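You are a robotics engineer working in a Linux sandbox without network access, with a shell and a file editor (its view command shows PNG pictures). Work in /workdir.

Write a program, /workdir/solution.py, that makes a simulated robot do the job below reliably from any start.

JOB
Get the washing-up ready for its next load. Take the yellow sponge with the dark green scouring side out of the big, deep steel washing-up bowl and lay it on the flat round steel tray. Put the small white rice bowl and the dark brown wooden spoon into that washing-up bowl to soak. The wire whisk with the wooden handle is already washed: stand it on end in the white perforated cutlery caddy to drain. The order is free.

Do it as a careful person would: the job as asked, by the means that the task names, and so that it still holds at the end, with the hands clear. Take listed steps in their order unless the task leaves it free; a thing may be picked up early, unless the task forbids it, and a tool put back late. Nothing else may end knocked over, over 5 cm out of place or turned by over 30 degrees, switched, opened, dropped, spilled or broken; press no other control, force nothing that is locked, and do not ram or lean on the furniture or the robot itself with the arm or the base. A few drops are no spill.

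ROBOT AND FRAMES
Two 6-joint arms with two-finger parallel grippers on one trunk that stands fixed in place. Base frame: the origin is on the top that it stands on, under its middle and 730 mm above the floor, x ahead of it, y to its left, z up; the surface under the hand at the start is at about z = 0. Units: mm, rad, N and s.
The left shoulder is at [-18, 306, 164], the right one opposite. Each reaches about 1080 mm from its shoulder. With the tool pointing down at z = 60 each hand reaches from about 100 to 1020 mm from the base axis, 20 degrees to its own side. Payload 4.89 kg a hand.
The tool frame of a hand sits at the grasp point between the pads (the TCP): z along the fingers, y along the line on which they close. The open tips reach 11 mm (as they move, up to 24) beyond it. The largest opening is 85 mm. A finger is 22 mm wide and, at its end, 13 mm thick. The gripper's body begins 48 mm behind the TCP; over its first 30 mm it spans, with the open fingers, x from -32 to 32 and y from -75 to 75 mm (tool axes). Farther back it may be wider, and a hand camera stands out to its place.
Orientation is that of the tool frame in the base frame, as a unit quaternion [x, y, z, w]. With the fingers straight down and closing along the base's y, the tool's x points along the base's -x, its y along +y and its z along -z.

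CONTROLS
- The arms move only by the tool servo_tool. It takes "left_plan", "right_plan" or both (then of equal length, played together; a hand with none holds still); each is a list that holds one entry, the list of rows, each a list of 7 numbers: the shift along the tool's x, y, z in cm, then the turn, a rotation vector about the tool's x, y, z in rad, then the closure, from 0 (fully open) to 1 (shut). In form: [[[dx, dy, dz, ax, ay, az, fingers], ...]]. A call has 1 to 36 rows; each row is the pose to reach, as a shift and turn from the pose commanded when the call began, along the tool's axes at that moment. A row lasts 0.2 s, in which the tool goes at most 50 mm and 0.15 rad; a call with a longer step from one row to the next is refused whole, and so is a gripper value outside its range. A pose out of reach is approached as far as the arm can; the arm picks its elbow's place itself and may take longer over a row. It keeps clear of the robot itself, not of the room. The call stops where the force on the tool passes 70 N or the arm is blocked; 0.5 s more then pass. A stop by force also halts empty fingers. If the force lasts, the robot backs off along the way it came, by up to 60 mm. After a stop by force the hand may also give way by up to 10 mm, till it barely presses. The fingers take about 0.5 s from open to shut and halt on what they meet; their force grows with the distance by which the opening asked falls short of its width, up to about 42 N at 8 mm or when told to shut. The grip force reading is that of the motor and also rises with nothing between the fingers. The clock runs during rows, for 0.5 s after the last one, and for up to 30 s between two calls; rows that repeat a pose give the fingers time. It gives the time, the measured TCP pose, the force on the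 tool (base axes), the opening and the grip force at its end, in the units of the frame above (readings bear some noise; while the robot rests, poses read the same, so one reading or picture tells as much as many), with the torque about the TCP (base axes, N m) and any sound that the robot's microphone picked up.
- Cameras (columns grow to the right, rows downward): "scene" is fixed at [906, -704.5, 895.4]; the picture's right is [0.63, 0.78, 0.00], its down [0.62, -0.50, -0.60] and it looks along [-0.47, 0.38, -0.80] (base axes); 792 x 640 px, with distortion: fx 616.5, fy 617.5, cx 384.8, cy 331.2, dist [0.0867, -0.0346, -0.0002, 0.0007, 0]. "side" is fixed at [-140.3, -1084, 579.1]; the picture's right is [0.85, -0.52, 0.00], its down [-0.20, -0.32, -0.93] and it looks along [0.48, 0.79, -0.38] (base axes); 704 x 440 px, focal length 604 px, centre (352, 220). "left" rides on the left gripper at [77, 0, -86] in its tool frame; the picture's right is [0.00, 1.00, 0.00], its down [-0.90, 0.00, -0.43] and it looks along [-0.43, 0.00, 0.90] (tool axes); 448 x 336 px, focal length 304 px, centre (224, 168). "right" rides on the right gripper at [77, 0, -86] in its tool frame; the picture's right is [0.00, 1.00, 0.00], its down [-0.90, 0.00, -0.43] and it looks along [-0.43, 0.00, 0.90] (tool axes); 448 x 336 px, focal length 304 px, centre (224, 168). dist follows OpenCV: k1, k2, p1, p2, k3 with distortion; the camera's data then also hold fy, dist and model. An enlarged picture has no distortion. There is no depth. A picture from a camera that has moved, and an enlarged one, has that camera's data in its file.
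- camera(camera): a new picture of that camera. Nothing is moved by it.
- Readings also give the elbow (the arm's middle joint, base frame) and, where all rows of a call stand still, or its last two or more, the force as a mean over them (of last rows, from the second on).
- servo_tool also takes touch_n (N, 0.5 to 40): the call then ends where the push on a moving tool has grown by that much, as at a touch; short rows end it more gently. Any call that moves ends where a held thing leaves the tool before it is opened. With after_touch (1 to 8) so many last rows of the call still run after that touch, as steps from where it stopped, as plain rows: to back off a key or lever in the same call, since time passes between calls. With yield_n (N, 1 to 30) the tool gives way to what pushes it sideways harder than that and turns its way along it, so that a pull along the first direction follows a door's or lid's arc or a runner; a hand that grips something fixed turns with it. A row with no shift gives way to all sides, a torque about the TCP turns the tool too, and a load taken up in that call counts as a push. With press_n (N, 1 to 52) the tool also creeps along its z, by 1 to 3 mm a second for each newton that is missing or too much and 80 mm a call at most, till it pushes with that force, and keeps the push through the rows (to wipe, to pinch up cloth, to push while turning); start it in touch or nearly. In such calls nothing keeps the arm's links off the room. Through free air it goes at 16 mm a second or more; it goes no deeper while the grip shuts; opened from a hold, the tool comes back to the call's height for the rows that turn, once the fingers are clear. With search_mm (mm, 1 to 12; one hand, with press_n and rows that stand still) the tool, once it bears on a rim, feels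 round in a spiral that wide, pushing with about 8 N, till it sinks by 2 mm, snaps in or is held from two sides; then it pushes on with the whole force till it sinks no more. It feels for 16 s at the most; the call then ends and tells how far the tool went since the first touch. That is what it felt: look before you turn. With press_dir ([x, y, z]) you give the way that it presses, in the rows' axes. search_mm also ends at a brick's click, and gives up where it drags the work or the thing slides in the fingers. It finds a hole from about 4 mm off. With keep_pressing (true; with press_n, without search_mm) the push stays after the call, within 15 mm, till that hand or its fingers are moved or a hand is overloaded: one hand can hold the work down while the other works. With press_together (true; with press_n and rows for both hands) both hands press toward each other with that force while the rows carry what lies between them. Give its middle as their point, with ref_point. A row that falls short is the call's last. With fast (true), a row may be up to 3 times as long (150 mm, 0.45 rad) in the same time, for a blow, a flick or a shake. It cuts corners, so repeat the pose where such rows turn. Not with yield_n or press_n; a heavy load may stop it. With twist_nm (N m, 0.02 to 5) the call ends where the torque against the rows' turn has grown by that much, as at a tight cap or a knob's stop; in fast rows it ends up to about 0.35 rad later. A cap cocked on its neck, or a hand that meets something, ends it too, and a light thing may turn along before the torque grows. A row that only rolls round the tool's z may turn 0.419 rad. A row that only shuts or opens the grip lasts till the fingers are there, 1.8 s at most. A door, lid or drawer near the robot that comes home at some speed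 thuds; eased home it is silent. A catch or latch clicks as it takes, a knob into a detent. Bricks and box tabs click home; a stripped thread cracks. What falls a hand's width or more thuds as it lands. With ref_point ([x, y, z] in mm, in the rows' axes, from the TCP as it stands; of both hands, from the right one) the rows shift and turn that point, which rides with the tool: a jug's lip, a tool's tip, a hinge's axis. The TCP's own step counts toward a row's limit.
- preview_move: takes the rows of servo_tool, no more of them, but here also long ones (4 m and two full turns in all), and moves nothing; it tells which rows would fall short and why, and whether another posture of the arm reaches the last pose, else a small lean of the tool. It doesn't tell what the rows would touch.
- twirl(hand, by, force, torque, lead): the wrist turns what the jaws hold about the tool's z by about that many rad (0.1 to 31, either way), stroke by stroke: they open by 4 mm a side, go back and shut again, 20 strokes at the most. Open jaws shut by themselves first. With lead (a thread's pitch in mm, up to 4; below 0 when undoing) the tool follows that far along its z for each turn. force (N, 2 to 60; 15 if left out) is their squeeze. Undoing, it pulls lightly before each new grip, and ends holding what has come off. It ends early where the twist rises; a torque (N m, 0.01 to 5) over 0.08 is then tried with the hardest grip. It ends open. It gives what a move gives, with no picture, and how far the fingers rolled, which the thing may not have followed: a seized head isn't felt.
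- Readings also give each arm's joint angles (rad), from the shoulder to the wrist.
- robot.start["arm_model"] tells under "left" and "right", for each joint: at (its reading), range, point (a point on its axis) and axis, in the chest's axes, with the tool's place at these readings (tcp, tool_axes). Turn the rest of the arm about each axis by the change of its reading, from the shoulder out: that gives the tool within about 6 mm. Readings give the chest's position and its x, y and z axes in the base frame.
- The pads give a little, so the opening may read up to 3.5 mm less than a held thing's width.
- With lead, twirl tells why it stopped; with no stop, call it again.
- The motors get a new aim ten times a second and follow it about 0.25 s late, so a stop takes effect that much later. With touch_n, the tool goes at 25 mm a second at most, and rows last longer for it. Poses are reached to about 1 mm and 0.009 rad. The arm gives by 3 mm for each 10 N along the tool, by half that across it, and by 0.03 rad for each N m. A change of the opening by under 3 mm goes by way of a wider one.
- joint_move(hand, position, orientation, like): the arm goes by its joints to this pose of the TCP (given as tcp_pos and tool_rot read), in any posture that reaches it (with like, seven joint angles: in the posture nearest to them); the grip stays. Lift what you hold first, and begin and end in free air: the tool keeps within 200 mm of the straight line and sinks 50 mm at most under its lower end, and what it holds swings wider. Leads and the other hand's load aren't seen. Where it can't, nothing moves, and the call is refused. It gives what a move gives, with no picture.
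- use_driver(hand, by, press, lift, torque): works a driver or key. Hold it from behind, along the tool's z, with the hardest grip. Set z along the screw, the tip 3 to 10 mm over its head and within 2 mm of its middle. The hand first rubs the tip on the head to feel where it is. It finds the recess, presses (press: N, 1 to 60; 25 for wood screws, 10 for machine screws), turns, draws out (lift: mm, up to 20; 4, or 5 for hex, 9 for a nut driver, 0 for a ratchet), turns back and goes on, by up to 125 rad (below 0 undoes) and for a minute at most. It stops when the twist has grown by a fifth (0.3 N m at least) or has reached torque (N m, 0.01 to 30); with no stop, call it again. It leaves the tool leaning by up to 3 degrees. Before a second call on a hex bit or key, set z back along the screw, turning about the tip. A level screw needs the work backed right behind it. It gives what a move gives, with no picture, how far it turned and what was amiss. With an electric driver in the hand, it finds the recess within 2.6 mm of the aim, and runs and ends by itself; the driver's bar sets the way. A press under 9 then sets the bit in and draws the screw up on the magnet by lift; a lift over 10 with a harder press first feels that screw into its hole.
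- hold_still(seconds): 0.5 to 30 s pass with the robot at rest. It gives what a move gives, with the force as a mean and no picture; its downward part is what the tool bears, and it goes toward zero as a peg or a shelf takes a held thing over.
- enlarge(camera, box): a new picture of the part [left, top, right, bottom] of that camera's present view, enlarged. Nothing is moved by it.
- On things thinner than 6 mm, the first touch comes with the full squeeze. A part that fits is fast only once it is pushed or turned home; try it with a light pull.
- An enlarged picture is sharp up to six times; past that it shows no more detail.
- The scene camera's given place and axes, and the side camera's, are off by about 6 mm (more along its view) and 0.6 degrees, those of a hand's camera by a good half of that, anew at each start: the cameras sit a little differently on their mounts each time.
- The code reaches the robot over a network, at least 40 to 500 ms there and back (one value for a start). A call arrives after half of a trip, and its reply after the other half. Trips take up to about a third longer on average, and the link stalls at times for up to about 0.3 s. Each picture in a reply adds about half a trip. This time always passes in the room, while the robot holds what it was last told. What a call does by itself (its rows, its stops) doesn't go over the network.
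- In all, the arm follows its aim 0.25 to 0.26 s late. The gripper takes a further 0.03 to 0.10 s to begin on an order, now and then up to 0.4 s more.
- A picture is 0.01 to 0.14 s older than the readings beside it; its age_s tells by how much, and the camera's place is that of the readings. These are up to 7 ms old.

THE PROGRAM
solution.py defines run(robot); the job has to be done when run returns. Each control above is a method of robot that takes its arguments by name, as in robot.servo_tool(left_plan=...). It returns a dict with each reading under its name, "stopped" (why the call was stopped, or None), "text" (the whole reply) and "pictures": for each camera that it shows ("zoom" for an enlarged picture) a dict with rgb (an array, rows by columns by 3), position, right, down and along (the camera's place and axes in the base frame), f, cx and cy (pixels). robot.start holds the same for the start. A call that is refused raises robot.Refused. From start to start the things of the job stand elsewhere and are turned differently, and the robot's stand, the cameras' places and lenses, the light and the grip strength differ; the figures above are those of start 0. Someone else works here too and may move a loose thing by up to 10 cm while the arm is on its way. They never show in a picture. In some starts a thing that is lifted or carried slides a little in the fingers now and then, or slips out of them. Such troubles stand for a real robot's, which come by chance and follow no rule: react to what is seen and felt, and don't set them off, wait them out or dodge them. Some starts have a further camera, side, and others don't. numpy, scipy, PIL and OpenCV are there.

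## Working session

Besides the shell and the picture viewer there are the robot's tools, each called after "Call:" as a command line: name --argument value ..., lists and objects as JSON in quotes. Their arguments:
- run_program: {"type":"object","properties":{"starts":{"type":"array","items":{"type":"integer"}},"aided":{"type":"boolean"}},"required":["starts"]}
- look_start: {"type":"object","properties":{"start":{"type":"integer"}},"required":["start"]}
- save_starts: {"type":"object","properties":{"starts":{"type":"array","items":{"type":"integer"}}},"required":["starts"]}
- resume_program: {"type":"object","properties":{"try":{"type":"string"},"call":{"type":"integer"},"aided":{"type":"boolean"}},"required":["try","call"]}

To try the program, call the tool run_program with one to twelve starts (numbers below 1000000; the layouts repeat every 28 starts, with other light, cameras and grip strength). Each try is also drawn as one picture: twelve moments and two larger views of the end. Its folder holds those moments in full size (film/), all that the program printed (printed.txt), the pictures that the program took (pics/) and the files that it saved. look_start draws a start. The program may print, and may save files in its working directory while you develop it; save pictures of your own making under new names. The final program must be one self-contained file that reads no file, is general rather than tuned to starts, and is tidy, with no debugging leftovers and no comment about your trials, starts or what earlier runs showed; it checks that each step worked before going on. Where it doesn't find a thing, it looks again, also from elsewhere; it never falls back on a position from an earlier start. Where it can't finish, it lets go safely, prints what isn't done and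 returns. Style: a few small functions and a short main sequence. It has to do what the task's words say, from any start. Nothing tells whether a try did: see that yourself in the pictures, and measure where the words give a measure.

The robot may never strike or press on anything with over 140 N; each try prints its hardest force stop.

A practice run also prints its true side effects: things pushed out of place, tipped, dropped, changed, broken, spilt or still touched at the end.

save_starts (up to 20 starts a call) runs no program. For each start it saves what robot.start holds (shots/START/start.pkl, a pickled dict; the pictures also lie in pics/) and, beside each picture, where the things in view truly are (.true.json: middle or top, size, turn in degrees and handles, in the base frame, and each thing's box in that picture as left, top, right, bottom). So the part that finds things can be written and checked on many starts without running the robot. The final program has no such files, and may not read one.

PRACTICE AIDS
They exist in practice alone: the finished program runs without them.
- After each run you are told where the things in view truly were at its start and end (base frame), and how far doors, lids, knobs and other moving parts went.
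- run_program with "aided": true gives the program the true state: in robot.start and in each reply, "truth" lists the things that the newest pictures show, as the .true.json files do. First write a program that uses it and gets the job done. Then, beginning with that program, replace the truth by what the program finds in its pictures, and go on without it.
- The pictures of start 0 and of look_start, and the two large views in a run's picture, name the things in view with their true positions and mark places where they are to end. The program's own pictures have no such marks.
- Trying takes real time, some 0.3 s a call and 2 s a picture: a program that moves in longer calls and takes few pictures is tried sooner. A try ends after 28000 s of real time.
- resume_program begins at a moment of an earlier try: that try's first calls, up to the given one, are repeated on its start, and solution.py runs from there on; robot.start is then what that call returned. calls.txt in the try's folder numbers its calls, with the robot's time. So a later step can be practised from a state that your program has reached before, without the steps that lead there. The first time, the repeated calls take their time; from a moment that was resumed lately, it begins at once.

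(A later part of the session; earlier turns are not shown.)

```bash
cd /workdir && cmp solution.py old/solution_v10.py && echo same && wc -l solution.py && cat src/f_job.py
```

```text
same
1112 solution.py


# ---------------------------------------------------------------- looking round

LEFT_OUT_OF_THE_WAY = frame((330, 560, 480), -X, -Z)
# Points of the table to look at, and from how far, that together show all that the right arm can work on.
LOOKOUTS = [(600, -450, 600), (440, -620, 560), (290, -380, 540), (90, -170, 500), (320, -110, 520), (470, 100, 580),
            (620, -130, 560)]
VIEW_DISTANCE = {'basin': 450, 'tray': 410, 'caddy': 370, 'bowl': 360, 'sponge': 320, 'spoon': 320, 'whisk': 330}


def viewpoint(things, start, target, distance, name):
    """A tool pose from which the camera looks down at the target past the arm, and at the named thing past the rest."""
    room = Room(things)
    points = placed(things[name], balls_of(name)[:, :3]) if name in HALF_THICKNESS else np.array([target])
    options = list(product(range(0, 360, 20), (0, -12, 12, -25, 25)))
    eyes = np.array([shift(*target) @ turn(Z, yaw) @ turn(X, 180 + tilt) @ shift(z=-distance) for yaw, tilt in options])
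    tools, depths = eyes @ np.linalg.inv(CAMERA), np.linspace(60, distance + target[2] - 215, 5)
    cone = np.column_stack([placed(CAMERA, np.outer(depths, Z)), depths / depths[-1] * 55])
    costs = room.cost([tools], 85) + np.minimum(room.cost([tools], 85, cone), 80) + np.abs(options)[:, 1]
    costs += 150 * Room(things, name).hides(points, eyes[:, None, :3, 3]).mean(axis=1)
    costs += 3 * np.nan_to_num(np.abs(joints_of(tools) - joints_of(start)).sum(axis=1))
    if costs.min() == np.inf:
        raise Retry('no place to look from')
    return tools[np.argmin(costs)]


class Observer:
    """Keeps track of where the things are, with the right hand's camera."""

    def __init__(self, robot, hand):
        self.robot, self.hand = robot, hand
        self.things, self.done, self.area = {}, set(), None
        self.mount_votes = mount_scores(robot.start['pictures']['right'])

    def snap(self):
        picture = self.robot.camera(camera='right')['pictures']['right']
        if self.hand.opening == 85:
            self.mount_votes += mount_scores(picture)
        return picture

    def snap_of(self, target, distance, name=None):
        goal, self.hand.opening = viewpoint(self.things, self.hand.pose, target, distance, name), 85
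        self.hand.follow(Room(self.things).route(self.hand.pose, goal, 85))
        return self.snap()

    def view_of(self, picture):
        return View(picture, MOUNT_ERRORS[self.mount_votes.argmax()], self.hand.read('finger_gap'))

    def recognise(self, views, names):
        """Note where these things show, and return which do. What lies far from the job's area is not part of it."""
        found = {}
        for name in names:
            sightings = [(pose, sureness) for pose, sureness in (find(view, name, self.things) for view in views)
                         if sureness >= 1 and not (self.area and self.area.clutter_height(centre_of(name, pose)) > 135)]
            if sightings:
                found[name] = self.things[name] = surest(sightings)[0]
        return found

    def survey(self):
        pictures = []
        for x, y, distance in LOOKOUTS:
            with suppress(Retry):
                pictures.append(self.snap_of((x, y, 0), distance))
        views = [self.view_of(picture) for picture in pictures]
        self.recognise(views, [*RIMS, 'cup'])
        self.area = Room(self.things) if len(self.things) > 4 else None
        self.recognise(views, WAYS_TO_LIE)

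    def lookouts_for(self, name, spacing=200):
        """Where it should be and where it belongs, the former from the sides, then all the rest, nearest first."""
        known = [other for other in (name, DESTINATION.get(name)) if other in self.things]
        spots = [(centre_of(other, self.things[other]), VIEW_DISTANCE[name], other) for other in known]
        spots += [(centre + aside, *rest) for centre, *rest in spots[:1] for aside in circle(60, 3)]
        grid = np.array(list(product(range(-100, 800, spacing), range(-750, 150, spacing), [0.0])))
        grid[:, :2] += np.random.uniform(0, spacing, 2)
        grid = grid[self.area.clutter_height(grid) < 135] if self.area else grid
        nearest_first = sorted(grid, key=lambda point: length(point - spots[0][0]) if spots else 0)
        return spots + [(point, 450, None) for point in nearest_first]

    def locate(self, name):
        """Look at a thing afresh, and for it if it is not where it should be."""
        names = [other for other in VIEW_DISTANCE if other not in self.done]
        for lookout in self.lookouts_for(name):
            with suppress(Retry):
                if name in self.recognise([self.view_of(self.snap_of(*lookout))], names):
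                    return
        raise Stuck(f'the {name} is nowhere to be seen')

    def confirm(self, name):
        """From where the hand is, check that the thing lies as it did; from a steep view, note more exactly how."""
        view, before = self.view_of(self.snap()), self.things[name]
        points = coloured_part(name)[:, :3] if name in WAYS_TO_LIE else circle(66, 40, 60)
        pose, sureness = find(view, name, self.things)
        if sureness < 1:
            hidden = Room(self.things, name).hides(placed(before, points), view.eye).any()
            moved = not hidden and view.share_shown(before, np.vstack([points - 9 * Y, points + 9 * Y])) > 0.3
        else:
            apart = length(placed(pose, points)[:, None] - placed(before, points))
            moved, end_for_end = apart.min(axis=1).max() > 15, apart.diagonal().max() > 25
            if moved or (unit(view.eye - centre_of(name, pose))[2] > 0.6 and not end_for_end):
                self.things[name] = pose
        if moved:
            raise Retry(f'the {name} has moved')

    def check_off(self, name):
        """Look whether a thing is where it belongs."""
        self.locate(name)
        pose, vessel = self.things[name], self.things[DESTINATION[name]]
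        spread = length((placed(pose, balls_of(name)[:, :3]) - vessel[:3, 3])[:, :2]).max()
        if {'whisk': stands(pose), 'sponge': spread < 110 and lies_flat(pose)}.get(name, spread < 150):
            self.done.add(name)
        return name in self.done


# ---------------------------------------------------------------- the steps of the job

# The cost of a grasp from which it is worth sliding the thing to a better place first.
AWKWARD = 45


class Worker:
    """Moves the things with the right hand."""

    def __init__(self, hand, observer):
        self.hand, self.observer, self.things = hand, observer, observer.things
        self.held, self.grasp, self.taken_at = None, None, None
        self.tried, self.drags = [], Counter()

    def rise(self):
        self.hand.go(raised(self.hand.pose, load_of(self.held, self.grasp) if self.held else NO_LOAD))

    def hover_over(self, tool):
        load = load_of(self.held, self.grasp) if self.held else NO_LOAD
        self.hand.follow(Room(self.things, self.held).route(self.hand.pose, raised(tool, load), self.grasp.gap, load))

    def lower_to(self, tool):
        if stopped := self.hand.feel(tool):
            raise Retry(stopped)

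    def reach_round(self, name, grasp):
        """Bring the open fingers down on both sides of a thing; beside a thin one they feel for the table."""
        self.grasp, self.hand.opening = grasp, grasp.gap
        tool = tool_for(grasp, self.things[name])
        self.tried.append(tool)
        self.hover_over(tool)
        self.lower_to(shift(z=55) @ tool)
        self.observer.confirm(name)
        tool = tool_for(grasp, self.things[name])
        self.lower_to(shift(z=9) @ tool)
        self.hand.feel(shift(z=-6 if name in HALF_THICKNESS else 0) @ tool, 3, 1.2)
        if name in HALF_THICKNESS:
            self.hand.go(shift(z=0.6 + tip_reach(grasp.squeeze) - tip_reach(grasp.gap)) @ self.hand.pose)

    def grip(self, name):
        self.hand.set_opening(self.grasp.squeeze)
        if not self.hand.holds_something():
            raise Retry(f'the fingers missed the {name}')

    def take(self, name, grasp):
        self.reach_round(name, grasp)
        self.grip(name)
        if name in HALF_THICKNESS:
            self.observer.confirm(name)
        self.held, self.taken_at = name, self.hand.pose
        self.rise()

    def set_down(self, tool):
        """Lower the held thing till it bears on something."""
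        if not self.hand.feel(shift(z=12) @ tool):
            self.hand.feel(shift(z=-90 if self.held == 'spoon' else -14) @ tool, 2, 1.5)

    def put(self, place):
        self.hover_over(place)
        self.tried.append(place)
        self.lower_to(shift(z=35) @ place)
        self.set_down(place)
        self.let_go()

    def let_go(self):
        name, self.held = self.held, None
        pose = self.hand.pose @ np.linalg.inv(self.grasp.pose)
        fallen_flat = frame((*pose[:2, 3], 2 * FLOOR), Z, pose[:3, 2] * (1, 1, 0))
        self.things[name] = {'spoon': fallen_flat, 'whisk': self.things[DESTINATION[name]]}.get(name, pose)
        self.hand.set_opening(max(self.grasp.gap, 75 * (name == 'sponge')))
        self.hand.go(withdrawn(name, self.hand.pose), 10)
        self.rise()

    def drag(self, name, grasp, end):
        self.drags[name] += 1
        self.reach_round(name, grasp)
        if grasp.squeeze < grasp.gap:
            self.grip(name)
            self.hand.feel(shift(z=2) @ self.hand.pose)
        self.hand.feel(shift(z=(self.hand.pose - end)[2, 3]) @ end, 6)
        self.things[name] = shift(z=(end - self.hand.pose)[2, 3]) @ self.hand.pose @ np.linalg.inv(grasp.pose)
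        self.recover()

    def put_back(self):
        """Take what the hand still holds back to where it was; note where it was let go or lost."""
        self.hand.set_opening(self.grasp.squeeze)
        if self.hand.holds_something():
            with suppress(Retry):
                self.rise()
                self.hover_over(self.taken_at)
        if self.hand.holds_something():
            self.set_down(shift(z=(self.taken_at - self.hand.pose)[2, 3]) @ self.hand.pose)
        self.things[self.held] = shift(*(self.hand.pose - self.taken_at)[:2, 3]) @ self.things[self.held]
        self.held = None

    def recover(self):
        """Empty the hand, open it and lift it clear."""
        if self.held:
            self.put_back()
        if self.grasp and self.hand.opening < self.grasp.gap:
            self.hand.set_opening(self.grasp.gap)
        self.rise()

    def advance(self, name):
        """One go at a thing: carry it to its place, or first slide it clear if it is awkward to take."""
        self.observer.locate(DESTINATION[name])
        if self.observer.check_off(name):
            return
        cost = awkwardness(Room(self.things, name), name, self.things[name], self.tried)
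        if name in HALF_THICKNESS and cost > AWKWARD + 4 * self.drags[name] ** 2:
            plan = plan_drag(name, self.things, self.tried)
            if plan.cost < cost:
                return self.drag(name, plan.grasp, plan.end)
        plan = plan_carry(name, self.things, self.tried)
        if plan is NO_PLAN:
            raise Stuck(f'there is no room to move the {name}')
        self.take(name, plan.grasp)
        self.put(plan.end)
        self.observer.check_off(name)


def run(robot):
    hand, attempts = Hand(robot, 'right'), Counter()
    observer = Observer(robot, hand)
    worker = Worker(hand, observer)
    with suppress(Retry):
        Hand(robot, 'left').go(LEFT_OUT_OF_THE_WAY, 40)
    observer.survey()
    while todo := [name for name in DESTINATION if name not in observer.done and attempts[name] < 12]:
        name = min(todo, key=lambda name: attempts[name] // 4)
        try:
            worker.advance(name)
        except Retry as trouble:
            print(f'{name}: {trouble}')
            with suppress(Retry):
                worker.recover()
            attempts[name] += 3 * isinstance(trouble, Stuck)
        attempts[name] += 1
    with suppress(Retry):
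        hand.go(shift(z=100) @ hand.pose)
    left_over = [name for name in DESTINATION if name not in observer.done]
    print('Not done: ' + ', '.join(left_over) if left_over else 'All done.')
```

```bash
cd /workdir && cat src/a_geom.py src/b_arm.py src/c_plan.py
```

```text
"""Get the washing-up ready: sponge onto the tray, spoon and rice bowl into the basin, whisk into the caddy.

The right hand does the work. It finds each thing in its pictures, chooses a grasp and a resting place that keep
the arm clear of everything else, and looks again afterwards. Units are mm, rad and N; poses are 4 x 4 matrices.
"""
from collections import Counter, namedtuple
from contextlib import suppress
from functools import cache, cached_property
from itertools import product

import cv2
import numpy as np
from scipy.fft import fft2, ifft2
from scipy.optimize import approx_fprime, least_squares
from scipy.spatial.transform import Rotation

X, Y, Z = np.eye(3)
DESTINATION = {'sponge': 'tray', 'spoon': 'basin', 'bowl': 'basin', 'whisk': 'caddy'}
BYSTANDERS = ('jug', 'cup')


class Retry(Exception):
    """A step did not go as planned; the things have to be looked at again."""


class Stuck(Retry):
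    """A thing does not show or cannot be got at; that may change once the others have been moved."""


# ---------------------------------------------------------------- geometry

def frame(origin, x=X, z=Z):
    """The pose at origin with this z axis and its x axis as near to x as can be."""
    z = unit(z)
    y = unit(np.cross(z, x))
    pose = np.eye(4)
    pose[:3] = np.column_stack([np.cross(y, z), y, z, origin])
    return pose


def shift(x=0.0, y=0.0, z=0.0):
    pose = np.eye(4)
    pose[:3, 3] = x, y, z
    return pose


def turn(axis, degrees):
    pose = np.eye(4)
    pose[:3, :3] = cv2.Rodrigues(axis * np.radians(degrees))[0]
    return pose


def length(v):
    return np.sqrt(dot(v, v))


def unit(v):
    return v / (length(v)[..., None] + 1e-12)


def dot(a, b):
    return np.einsum('...i,...i', a, b)


def placed(pose, points):
    """Points given in a pose's axes (or in those of many poses), in the base frame."""
    return points @ np.swapaxes(pose[..., :3, :3], -1, -2) + pose[..., None, :3, 3]


def segment_distance(points, a, b):
    along = np.clip(dot(points - a, b - a) / dot(b - a, b - a), 0, 1)
    return length(points - a - along[..., None] * (b - a))


def circle(radius, count, z=0.0):
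    angle = np.linspace(0, 2 * np.pi, count, endpoint=False)
    return np.column_stack([radius * np.cos(angle), radius * np.sin(angle), np.full(count, z)])


# ---------------------------------------------------------------- the shapes of the things

# Each shape is a profile of (radius, z) swept round the z axis, or round a core of half these sizes in x and y.
# Vessels stand on their z = 0 and leave out their floors. The fitting may be anywhere on the basin's wall; the
# caddy's ledge makes room for its hook, the jug's for its handle. The spoon and the whisk run along z from the end
# of the handle, with x up; the standing whisk may lean any way. The sponge runs along x and is green toward -y.
PROFILES = {
    'basin': [(129, 3), (152, 139), (167, 139), (167, 130), (156, 128), (131, 3)],
    'fitting': [(110, 20), (110, 72), (126, 72)],
    'tray': [(122, 12), (142, 41), (149, 41), (135, 12)],
    'caddy': [(3, 3), (4, 107), (18, 107), (10, 103), (7, 3)],
    'bowl': [(30, 0), (33, 9), (50, 24), (62, 44), (68, 61), (63, 61), (46, 27)],
    'jug': [(45, 0), (62, 40), (100, 50), (100, 146), (0, 146)],
    'cup': [(38, 0), (48, 114), (0, 114)],
    'spoon': [(5, 0), (4, 150), (13, 168), (13, 186), (4, 200)],
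    'whisk': [(7, 0), (9, 45), (7, 85), (3, 86), (3, 104), (10, 140), (9, 178)],
    'standing whisk': [(30, 107), (60, 165), (40, 182), (0, 184)],
    'sponge': [(-4, -36), (12, -36), (12, 36), (-4, 36)],
}
CORES = {'caddy': (30, 30), 'sponge': (46, 4)}
BORDER = 250


@cache
def distance_table(name):
    drawing = np.ones((3 * BORDER, 3 * BORDER), np.uint8)
    cv2.polylines(drawing, [np.array(PROFILES[name], np.int32) + BORDER], False, 0)
    return cv2.distanceTransform(drawing, cv2.DIST_L2, cv2.DIST_MASK_PRECISE)


def radius_round(points, core):
    out = np.abs(points) - core
    return length(np.maximum(out, 0)) + np.minimum(np.maximum(out[..., 0], out[..., 1]), 0)


def distance_to(name, pose, points):
    """How far points are from the surface of a thing."""
    local = (points - pose[:3, 3]) @ pose[:3, :3]
    radius = radius_round(local[..., :2], CORES.get(name, 0))
    row, column = (np.clip(value + BORDER + 0.5, 0, 3 * BORDER - 1).astype(int) for value in (local[..., 2], radius))
    return distance_table(name)[row, column]


def stands(whisk):
    return abs(whisk[2, 2]) > 0.7


def lies_flat(sponge):
    return abs(sponge[2, 1]) > 0.7


@cache
def balls_of(name):
    """Balls (x, y, z, radius) that cover a thing that can be carried."""
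    radius, z = np.transpose(PROFILES[name])
    if name == 'bowl':
        return np.array([(*point, 4) for r, h in zip(radius[1:5], z[1:5]) for point in circle(r - 3, 20, h - 3)])
    if name == 'sponge':
        return np.array([(x, 0, h, 15) for x, h in product(range(-44, 45, 22), (-22, 0, 22))])
    return np.array([(0, 0, h, np.interp(h, z, radius)) for h in np.linspace(5, z[-1] - 7, 22)])


# ---------------------------------------------------------------- the right arm and the room it needs

SHOULDER = np.array([60.0, -420.0, 164.0])
UPPER_ARM, FOREARM, SIDEWAYS, WRIST, HAND = 425.0, 392.0, 134.0, 100.0, 242.0
JOINT_LOW = np.array([-2.0, -0.85, 0.35, -1.05, 0.45, -2.95])
JOINT_HIGH = np.array([2.4, 1.85, 2.78, 4.6, 2.7, 2.95])
MAST = [(0 * Z, 35 * Z, 56), (95 * (Z - X), 95 * Z + 55 * X, 40), (100 * Z, 1000 * Z - 210 * X, 24)]
COMPASS = circle(1, 16)
NO_LOAD = np.zeros((0, 4))


def headings(angle):
    zero = np.zeros_like(angle)
    return np.stack([np.cos(angle), np.sin(angle), zero], -1), np.stack([-np.sin(angle), np.cos(angle), zero], -1)


def joints_of(poses):
    """The six joint angles for tool poses, elbow up; NaN where a pose is out of reach."""
    x, z = poses[..., :3, 0], poses[..., :3, 2]
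    wrist = poses[..., :3, 3] - HAND * z - SHOULDER
    with np.errstate(invalid='ignore'):
        pan = np.arctan2(wrist[..., 1], wrist[..., 0]) - np.arcsin(SIDEWAYS / length(wrist[..., :2]))
        ahead, side = headings(pan)
        link = unit(np.cross(z, side))
        out, up = dot(wrist - WRIST * link, ahead), (wrist - WRIST * link)[..., 2]
        bend = np.arccos((out ** 2 + up ** 2 - UPPER_ARM ** 2 - FOREARM ** 2) / (2 * UPPER_ARM * FOREARM))
        lift = np.arctan2(out, up) - np.arctan2(FOREARM * np.sin(bend), UPPER_ARM + FOREARM * np.cos(bend))
        pitch = lift + bend - np.arctan2(-link[..., 2], dot(link, ahead))
        roll = np.arctan2(dot(x, np.cross(link, z)), -dot(x, link))
        return np.stack([pan, lift, bend, pitch, np.arccos(dot(z, side)), roll], -1)


def skeleton(joints):
    """For rows of joint angles: the shoulder's axis, the elbow, the forearm's end, the wrist link and the tool."""
    lift, bend, pitch, swing, roll = joints.T[1:, :, None]
    ahead, side = headings(joints[:, 0])
    elbow = SHOULDER + UPPER_ARM * (np.sin(lift) * ahead + np.cos(lift) * Z)
    end = elbow + FOREARM * (np.sin(lift + bend) * ahead + np.cos(lift + bend) * Z)
    link = np.cos(lift + bend - pitch) * ahead - np.sin(lift + bend - pitch) * Z
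    z = np.cos(swing) * side + np.sin(swing) * np.cross(side, link)
    x = np.sin(roll) * np.cross(link, z) - np.cos(roll) * link
    tool = np.tile(np.eye(4), (len(joints), 1, 1))
    tool[:, :3] = np.stack([x, np.cross(z, x), z, end + SIDEWAYS * side + WRIST * link + HAND * z], -1)
    return side, elbow, end, link, tool


def own_links(side, elbow):
    """The arm's base, shoulder and upper arm as (end, end, radius)."""
    return [(SHOULDER * (1, 1, 0), SHOULDER, 75), (SHOULDER, SHOULDER + 145 * side, 65),
            (SHOULDER + 138 * side, elbow + 138 * side, 55)]


def tip_reach(gap):
    """How far the fingertips stand beyond the TCP at this opening."""
    return np.sqrt(57 ** 2 - (gap / 2 - 5) ** 2) - 33


@cache
def hand_balls(gap):
    """Balls (x, y, z, radius) in the tool's axes that cover the hand; the first twelve are the pads."""
    tip = tip_reach(gap)
    pads = [(x, s * (gap / 2 + 6.5), tip - back, 6.5) for s, x, back in product((-1, 1), (-5, 5), (6, 18, 30))]
    knuckles = [(0, s * (gap / 2 + 17), tip - 52, 15) for s in (-1, 1)]
    links = [(x, s * (69 - k), -43 - 9 * k, 8) for s, x, k in product((-1, 1), (-6, 6), range(6))]
    body = [(0, 0, -72, 27), (0, -18, -82, 28), (0, 18, -82, 28), (0, 0, -95, 37), (0, -48, -88, 14), (0, 48, -88, 14),
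            (-42, 0, -100, 24), (81, 0, -101, 23), (55, 0, -118, 15)]
    wrist = [(0, 0, -back, 42 if back < 200 else 47) for back in range(122, 273, 25)]
    return np.array(pads + knuckles + links + body + wrist)


def straight(a, b, step=40.0):
    """Poses from a (left out) to b along a line, in steps that a row may take."""
    twist = Rotation.from_matrix(a[:3, :3].T @ b[:3, :3]).as_rotvec()
    count = int(max(length(b[:3, 3] - a[:3, 3]) / step, length(twist) / 0.12)) + 1
    share = np.linspace(0, 1, count + 1)[1:, None]
    poses = np.tile(np.eye(4), (count, 1, 1))
    poses[:, :3, :3] = a[:3, :3] @ Rotation.from_rotvec(share * twist).as_matrix()
    poses[:, :3, 3] = a[:3, 3] + share * (b[:3, 3] - a[:3, 3])
    return poses


def swung(a, b):
    """Poses from a (left out) to b with the joints turning evenly, in steps that a row may take."""
    ends = joints_of(np.array([a, b]))
    if np.isnan(ends).any():
        return straight(a, b)
    poses = skeleton(np.linspace(*ends, 301))[-1]
    turns = Rotation.from_matrix(np.swapaxes(poses[:-1, :3, :3], 1, 2) @ poses[1:, :3, :3]).magnitude()
    rows = np.cumsum(np.maximum(length(np.diff(poses[:, :3, 3], axis=0)) / 36, turns / 0.11))
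    return poses[1:][np.minimum(np.searchsorted(rows, np.linspace(0, rows[-1], int(rows[-1]) + 2)[1:]), 299)]


def tucked(pose):
    """The pose with the same heading of the arm in which the hand hangs close to the shoulder."""
    pan, *_, roll = joints_of(pose)
    return skeleton(np.array([[pan, -0.7, 2.1, 1.4, np.pi / 2, roll]]))[-1][0]


def lowest(poses, load=NO_LOAD):
    """The height of the lowest point of the hand and its load."""
    balls = np.vstack([hand_balls(40), load])
    return (placed(poses, balls[:, :3])[..., 2] - balls[:, 3]).min(axis=-1)


class Room:
    """What the arm has to keep clear of: the things, save the one that it is handling, and the robot itself."""

    def __init__(self, things, handled=None):
        self.things = {'standing whisk' if name == 'whisk' and stands(pose) else name: pose
                       for name, pose in things.items() if name != handled}
        if 'basin' in self.things and handled != 'sponge':
            self.things['fitting'] = things['basin']
        extents = [COMPASS @ SHOULDER + 100, COMPASS @ Z + 50]
        for name, pose in things.items():
            radius, z = np.transpose(PROFILES[name])
            if name not in BYSTANDERS:
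                extents += list(placed(pose, np.outer(z, Z)) @ COMPASS.T + radius[:, None] + max(CORES.get(name, [0])))
        self.extent = np.max(extents, axis=0)
        self.middle = 2 * (self.extent @ COMPASS)[:2] / len(COMPASS)

    def clutter_height(self, points):
        """How high other things may stand: the farther outside the area that the job's things take up, the higher."""
        outside = (points @ COMPASS.T - self.extent).max(axis=-1)
        return np.interp(outside, (40, 100, 180, 260), (0, 130, 150, 300))

    def clearance(self, points):
        """How far each of these points is from the nearest thing, up to 99."""
        distances = [distance_to(name, pose, points) for name, pose in self.things.items()]
        return np.min([np.full(points.shape[:-1], 99), *distances], axis=0)

    def hides(self, points, eye):
        """For each of these points, whether a thing stands between it and the eye (or each of many eyes)."""
        return self.clearance(np.linspace(points, eye + 0 * points, 70)[4:]).min(axis=0) < 5

    def margins(self, poses, gap, load):
        """For each tool pose, the free distances of the arm and of its load (balls in the tool's axes) from each
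        thing, from the table and from the robot; -99 where the pose is out of reach."""
        joints = joints_of(poses.reshape(-1, 4, 4))
        reached = np.all((joints > JOINT_LOW) & (joints < JOINT_HIGH), axis=1)
        side, elbow, end, link, tool = (part[:, None] for part in skeleton(joints[reached]))
        hand, steps = hand_balls(gap), np.linspace(0, 1, 5)[:, None]
        arm = np.concatenate([placed(tool[:, 0], hand[:, :3]), end + (175 * steps - 20) * side,
                              end + SIDEWAYS * side + (80 * steps - 30) * link], axis=1)
        radii, fore = np.r_[hand[:, 3], np.full(10, 47)], len(hand) - 4
        margins = [(arm[..., 2] - radii - self.clutter_height(arm))[:, 12:],
                   segment_distance(arm[:, :fore], elbow, end) - radii[:fore] - 55,
                   segment_distance(elbow + steps * (end - elbow), *MAST[-1][:2]) - 100]
        margins += [distance_to(name, pose, SHOULDER + 150 * side) - 52 for name, pose in self.things.items()]
        for points, sizes, respect in ((arm, radii, 22), (placed(tool[:, 0], load[:, :3]), load[:, 3], 0)):
            margins += [distance_to(name, pose, points) - sizes for name, pose in self.things.items()]
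            margins += [segment_distance(points, a, b) - sizes - radius - respect
                        for a, b, radius in own_links(side, elbow)]
            margins += [segment_distance(points, a, b) - sizes - radius for a, b, radius in MAST]
        free = np.full((len(joints), len(margins)), -99.0)
        free[reached] = np.column_stack([margin.min(axis=1, initial=99) for margin in margins])
        return free.reshape(*poses.shape[:-2], -1)

    def cost(self, path, gap, load=NO_LOAD):
        """What it costs to pass things so closely along a path of poses (or of stacks of poses)."""
        free = self.margins(np.asarray(path), gap, load).min(axis=0)
        return np.where(free < 2, np.inf, np.interp(free, (2, 6, 10, 14, 18), (85, 29, 13, 3, 0))).sum(axis=-1)

    def route(self, start, goal, gap, load=NO_LOAD):
        """The lowest clear way between two poses in free air."""
        detours = [], [frame((480, -330, 380), -X, -Z)], [tucked(start), tucked(goal)]
        rises = sorted(product((0, 50, 110, 200), repeat=2), key=sum)
        needed = np.minimum(self.margins(np.array([start, goal]), gap, load).min(axis=0) - 4, 12)
        floor = min(lowest(start, load), lowest(goal, load), 200) - 15
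        for detour, (up, down) in product(detours, rises):
            stops = [shift(z=up) @ start, *detour, shift(z=down) @ goal]
            way = np.concatenate([straight(start, stops[0]), *map(swung, stops, stops[1:]), straight(stops[-1], goal)])
            if np.all(self.margins(way, gap, load) >= needed) and lowest(way, load).min() > floor:
                return way
        raise Retry('no clear way for the arm')


# ---------------------------------------------------------------- how to take a thing and where to put it

FLOOR = 3.0
CARRY_HEIGHT = 170.0
HALF_THICKNESS = {'spoon': 3.0, 'whisk': 8.5}

# The tool's pose in the axes of the held thing, the opening to come with, what speaks against it, the opening to
# close to, and how the closing fingers move the thing.
Grasp = namedtuple('Grasp', 'pose gap cost squeeze twist', defaults=(0, np.eye(4)))
# What speaks against it, the grasp, and the tool's pose at which to let go.
Plan = namedtuple('Plan', 'cost grasp end')
NO_PLAN = Plan(np.inf, None, None)


def cheapest(plans):
    return min(plans, key=lambda plan: plan.cost)


def tool_for(grasp, pose):
    """Where the tool has to be to close on a thing that lies at this pose."""
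    return pose @ grasp.twist @ grasp.pose


def pinches(name, places, pitches, gap, skew=0):
    """Grasps across a lying spoon or whisk, with the fingertips just above what it lies on.
    The places along it and the pitches of the hand each come with their cost."""
    for along, pitch, spin in product(places, pitches, (0, 180)):
        tool = shift(z=along) @ turn(Y, pitch) @ frame(np.zeros(3), Z, -X) @ turn(Z, spin) @ shift(z=6 - tip_reach(gap))
        tips = placed(tool, hand_balls(gap)[:12, :3])[:, 0].min() - 6.5
        cost = places[along] + pitches[pitch] + abs(skew) / 2
        yield Grasp(shift(x=1 - HALF_THICKNESS[name] - tips) @ tool, gap, cost,
                    twist=shift(z=along) @ turn(X, skew) @ shift(z=-along))


def grasps_of(name, pose):
    """The ways to take a thing. The whisk is best taken by its neck, so that it can be stood on its handle."""
    if name == 'spoon':
        return [*pinches(name, {115: 0, 95: 2, 135: 2, 75: 12, 55: 36, 35: 60},
                         {0: 0, -12: 6, 12: 6, -24: 16, 24: 16, -36: 32, 36: 32}, 28)]
    if name == 'whisk':
        return [*pinches(name, {96: 0}, {-45: 0, -38: 5, -52: 3}, 24),
                *pinches(name, {30: 150, 45: 155}, {35: 0, 45: 4, 25: 5, 15: 14, 0: 30}, 34)]
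    if name == 'bowl':
        return [Grasp(turn(Z, angle) @ shift(61, 0, 47) @ turn(Y, lean) @ frame(np.zeros(3), Y, -Z) @ turn(Z, spin)
                      @ shift(z=-12), 36, abs(lean - 10))
                for angle, lean, spin in product(range(0, 360, 15), (10, 2, 22), (0, 180))]
    top, gap, squeeze, rolls = frame((0, 0, 39), X, -Z), 60, 12, [0]
    if lies_flat(pose):
        top = frame(np.zeros(3), X, -Y * np.sign(pose[2, 1])) @ shift(z=-6)
        gap, squeeze, rolls = 85, 55, [0, -8, 8, -16, 16]
    return [Grasp(shift(x=along) @ top @ turn(Z, spin) @ turn(X, roll) @ turn(Y, pitch) @ shift(y=roll / 3), gap,
                  abs(along) / 2 + abs(pitch) + abs(roll), squeeze)
            for along, pitch, roll, spin in product((0, -12, 12, -24, 24), (0, -15, 15), rolls, (0, 180))]


def resting_places(name, things):
    """Places as (pose of the thing from which it is felt down, cost); the high ones are for a crowded basin."""
    vessel = shift(z=FLOOR) @ things[DESTINATION[name]]
    for yaw in range(0, 360, 15):
        there = vessel @ turn(Z, yaw)
        if name == 'spoon':
            spots = (28, 3, 0), (42, 3, 12), (14, 3, 30), (62, 80, 200)
            for (aside, height, cost), side, pitch in product(spots, (-1, 1), (0, -12, 12, -24)):
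                yield (there @ shift(0, side * aside, height + 95 * abs(np.sin(np.radians(pitch)))) @ turn(Y, -pitch)
                       @ frame((-100, 0, 0), Z, X), cost + abs(pitch))
        elif name == 'bowl':
            for (aside, height, cost), spin in product(((34, 0, 0), (24, 0, 10), (34, 16, 90)), range(0, 360, 20)):
                yield there @ shift(aside, 0, height) @ turn(Z, spin), cost
        elif name == 'whisk':
            yield from ((there @ end, 0) for end in (shift(x=-7), shift(z=178) @ turn(X, 180)))
        elif lies_flat(things[name]):
            yield there @ shift(z=14) @ turn(X, 90 * np.sign(things[name][2, 1])), 0
        else:
            yield there @ shift(y=-35) @ turn(X, -50) @ shift(y=-16, z=36), 0


def withdrawn(name, tool):
    """Where the open hand goes before it rises. It turns upright to let a leaning sponge slide off the finger."""
    if name == 'sponge' and abs(tool[2, 1]) > 0.5:
        side = np.sign(tool[2, 1])
        return tool @ shift(0, -12 * side, -8) @ turn(X, 30 * side)
    return tool @ shift(z=-45) if name == 'whisk' else tool


def raised(tool, load=NO_LOAD):
    """The pose above this one (or above each of many) at which the hand and its load pass over everything."""
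    high = tool.copy()
    high[..., 2, 3] += np.maximum(CARRY_HEIGHT - lowest(tool, load), 20)
    return high


def way_up(tool, load=NO_LOAD):
    return np.linspace(tool, raised(tool, load), 10)


def load_of(name, grasp):
    balls = balls_of(name)
    return np.column_stack([placed(np.linalg.inv(grasp.pose), balls[:, :3]), balls[:, 3]])


def repeats(tools, tried):
    """The cost of doing again what has failed before."""
    return sum(30 * (length(((tools - tool) @ shift(z=-100))[..., :3, 3]) < 16) for tool in tried)


def lift_cost(room, name, pose, grasp):
    """The cost of lifting a thing that lies partly under another's rim or would come close to the arm."""
    balls, load = balls_of(name), load_of(name, grasp)
    rising = placed(pose, balls[:, :3]) + np.arange(15, 150, 4)[:, None, None] * Z
    snags = np.any(room.clearance(rising) < balls[:, 3] - 1)
    return 90 * snags + room.cost([raised(pose @ grasp.pose, load)], grasp.gap, load)


def clear_grasps(room, pose, grasps, tried):
    """The grasps for which there is room, with all their costs, the cheapest first."""
    tools = [tool_for(grasp, pose) for grasp in grasps]
    costs = [grasp.cost + room.cost(way_up(tool), grasp.gap) + repeats(tool, tried)
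             for grasp, tool in zip(grasps, tools)]
    return [grasps[k]._replace(cost=costs[k]) for k in np.argsort(costs) if costs[k] < np.inf]


def best_place(name, things, grasp, tried):
    """The cheapest way to put the thing down from this grasp, as (cost with that of the grasp, tool pose)."""
    poses, costs = map(np.array, zip(*resting_places(name, things)))
    room, tools, load, start = Room(things, name), poses @ grasp.pose, load_of(name, grasp), things[name] @ grasp.pose
    costs = costs + 3 * np.nan_to_num(np.abs(joints_of(tools) - joints_of(start))[:, 3:].sum(axis=1))
    costs += 0.04 * length((tools @ shift(z=-HAND))[:, :2, 3] - room.middle) + repeats(tools, tried)
    few = np.argsort(costs + room.cost([tools], grasp.gap, load))[:16]
    leaving = way_up(np.array([withdrawn(name, tool) for tool in tools[few]]))
    costs = costs[few] + room.cost(way_up(tools[few], load), grasp.gap, load) + room.cost(leaving, grasp.gap) / 2
    return grasp.cost + costs.min(), tools[few[np.argmin(costs)]]


def plan_carry(name, things, tried):
    """The cheapest way to take the thing to where it belongs."""
    room, plans = Room(things, name), [NO_PLAN]
    for rank, grasp in enumerate(clear_grasps(room, things[name], grasps_of(name, things[name]), tried)[:30]):
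        if rank >= 6 and cheapest(plans) is not NO_PLAN:
            break
        cost, place = best_place(name, things, grasp, tried)
        plans.append(Plan(cost + lift_cost(room, name, things[name], grasp), grasp, place))
    return cheapest(plans)


def awkwardness(room, name, pose, tried, limit=np.inf):
    """The cost of the best way to take a thing at this pose, of those that have less than limit against them."""
    grasps = clear_grasps(room, pose, [grasp for grasp in grasps_of(name, pose) if grasp.cost < limit], tried)
    return min((grasp.cost + lift_cost(room, name, pose, grasp) for grasp in grasps[:3]), default=np.inf)


def drag_grasps(name):
    """Grasps for a drag, anywhere along the thing, for which the fingers may also come down askew."""
    radius, z = np.transpose(PROFILES[name])
    pitches = {pitch: abs(pitch) / 2 for pitch in range(-54, 55, 18)}
    for along, skew in product(range(10, z[-1] - 5, 18), (0, -20, 20, -38, 38, -52, 52)):
        width, slant = 2 * np.interp([along - 12, along, along + 12], z, radius).max(), np.radians(abs(skew))
        gap = round(width / np.cos(slant) + 22 * np.tan(slant) + 12)
        yield from pinches(name, {along: abs(along - 70) / 5 + 60 * (along > 0.68 * z[-1])}, pitches, gap, skew)


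def drag_goals(room, name, pose):
    """Poses to which a thing could be slid and turned, each with the cost of that and of taking it there.
    Where it cannot be taken yet, the more open place is the better."""
    points = balls_of(name)[:, :3]
    middle = placed(pose, points).mean(axis=0)
    moves = np.vstack([0 * X, circle(55, 12), circle(110, 12), circle(190, 2)]) @ pose[:3, 2::-1].T
    for move, angle in product(moves, (0, -40, 40, -80, 80)):
        goal = shift(*middle + move) @ turn(Z, angle) @ shift(*-middle) @ pose
        outside = room.clutter_height(placed(goal, points) + 0.5 * move).max()
        crowding = 400 - 3 * room.clearance(placed(goal, points) + 50 * Z).mean()
        effort = length(move) / 6 + abs(angle) / 4 + 3 * outside
        yield effort + min(awkwardness(room, name, goal, [], 20), crowding), goal


def can_close(room, name, pose, grasp):
    """Whether the thing would swing in line with the closing fingers. It needs room for that, and it jams between
    fingers that are far askew, or under the raised corner of one that is both askew and pitched."""
    skew, corner_height = abs(grasp.twist[2, 1]), 22 * abs(grasp.pose[2, 2])
    jams = skew > 0.7 or (skew > 0 and corner_height > HALF_THICKNESS[name])
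    return not jams and room.clearance(placed(pose @ grasp.twist, balls_of(name)[:, :3])).min() > 5


def rakes(name, pose, grasp):
    """Ways to push the thing aside with the finger that comes down beside it for this grasp, without closing."""
    rake = Grasp(grasp.twist @ grasp.pose, grasp.gap, grasp.cost + 110, grasp.gap)
    up, across, along = placed(rake.pose, hand_balls(rake.gap)[:12, :3]).T
    beside = (up < up.min() + 4) & (along > 0) & (along < PROFILES[name][-1][1])
    sides = np.unique(np.sign(across[beside]))
    return [Plan(rake.cost, rake, pose @ shift(y=-55 * side) @ rake.pose) for side in sides]


def plan_drag(name, things, tried):
    """The cheapest way to slide a spoon or whisk that is awkward to take to where it is easy, gripped or raked."""
    room, pose, best = Room(things, name), things[name], NO_PLAN
    grasps = clear_grasps(room, pose, [*drag_grasps(name)], tried)
    grips = [grasp for grasp in grasps if can_close(room, name, pose, grasp)]
    plans = [Plan(grasp.cost + rest, grasp, goal @ grasp.pose)
             for (rest, goal), grasp in product(drag_goals(room, name, pose), grips[:20])]
    plans += [plan for grasp in grasps for plan in rakes(name, pose, grasp)]
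    for cost, grasp, end in sorted(plans, key=lambda plan: plan.cost):
        if cost < best.cost:
            cost += room.cost(straight(tool_for(grasp, pose), end, 12), grasp.gap, load_of(name, grasp))
            best = cheapest([best, Plan(cost + room.cost(way_up(end), grasp.gap), grasp, end)])
    return best
```

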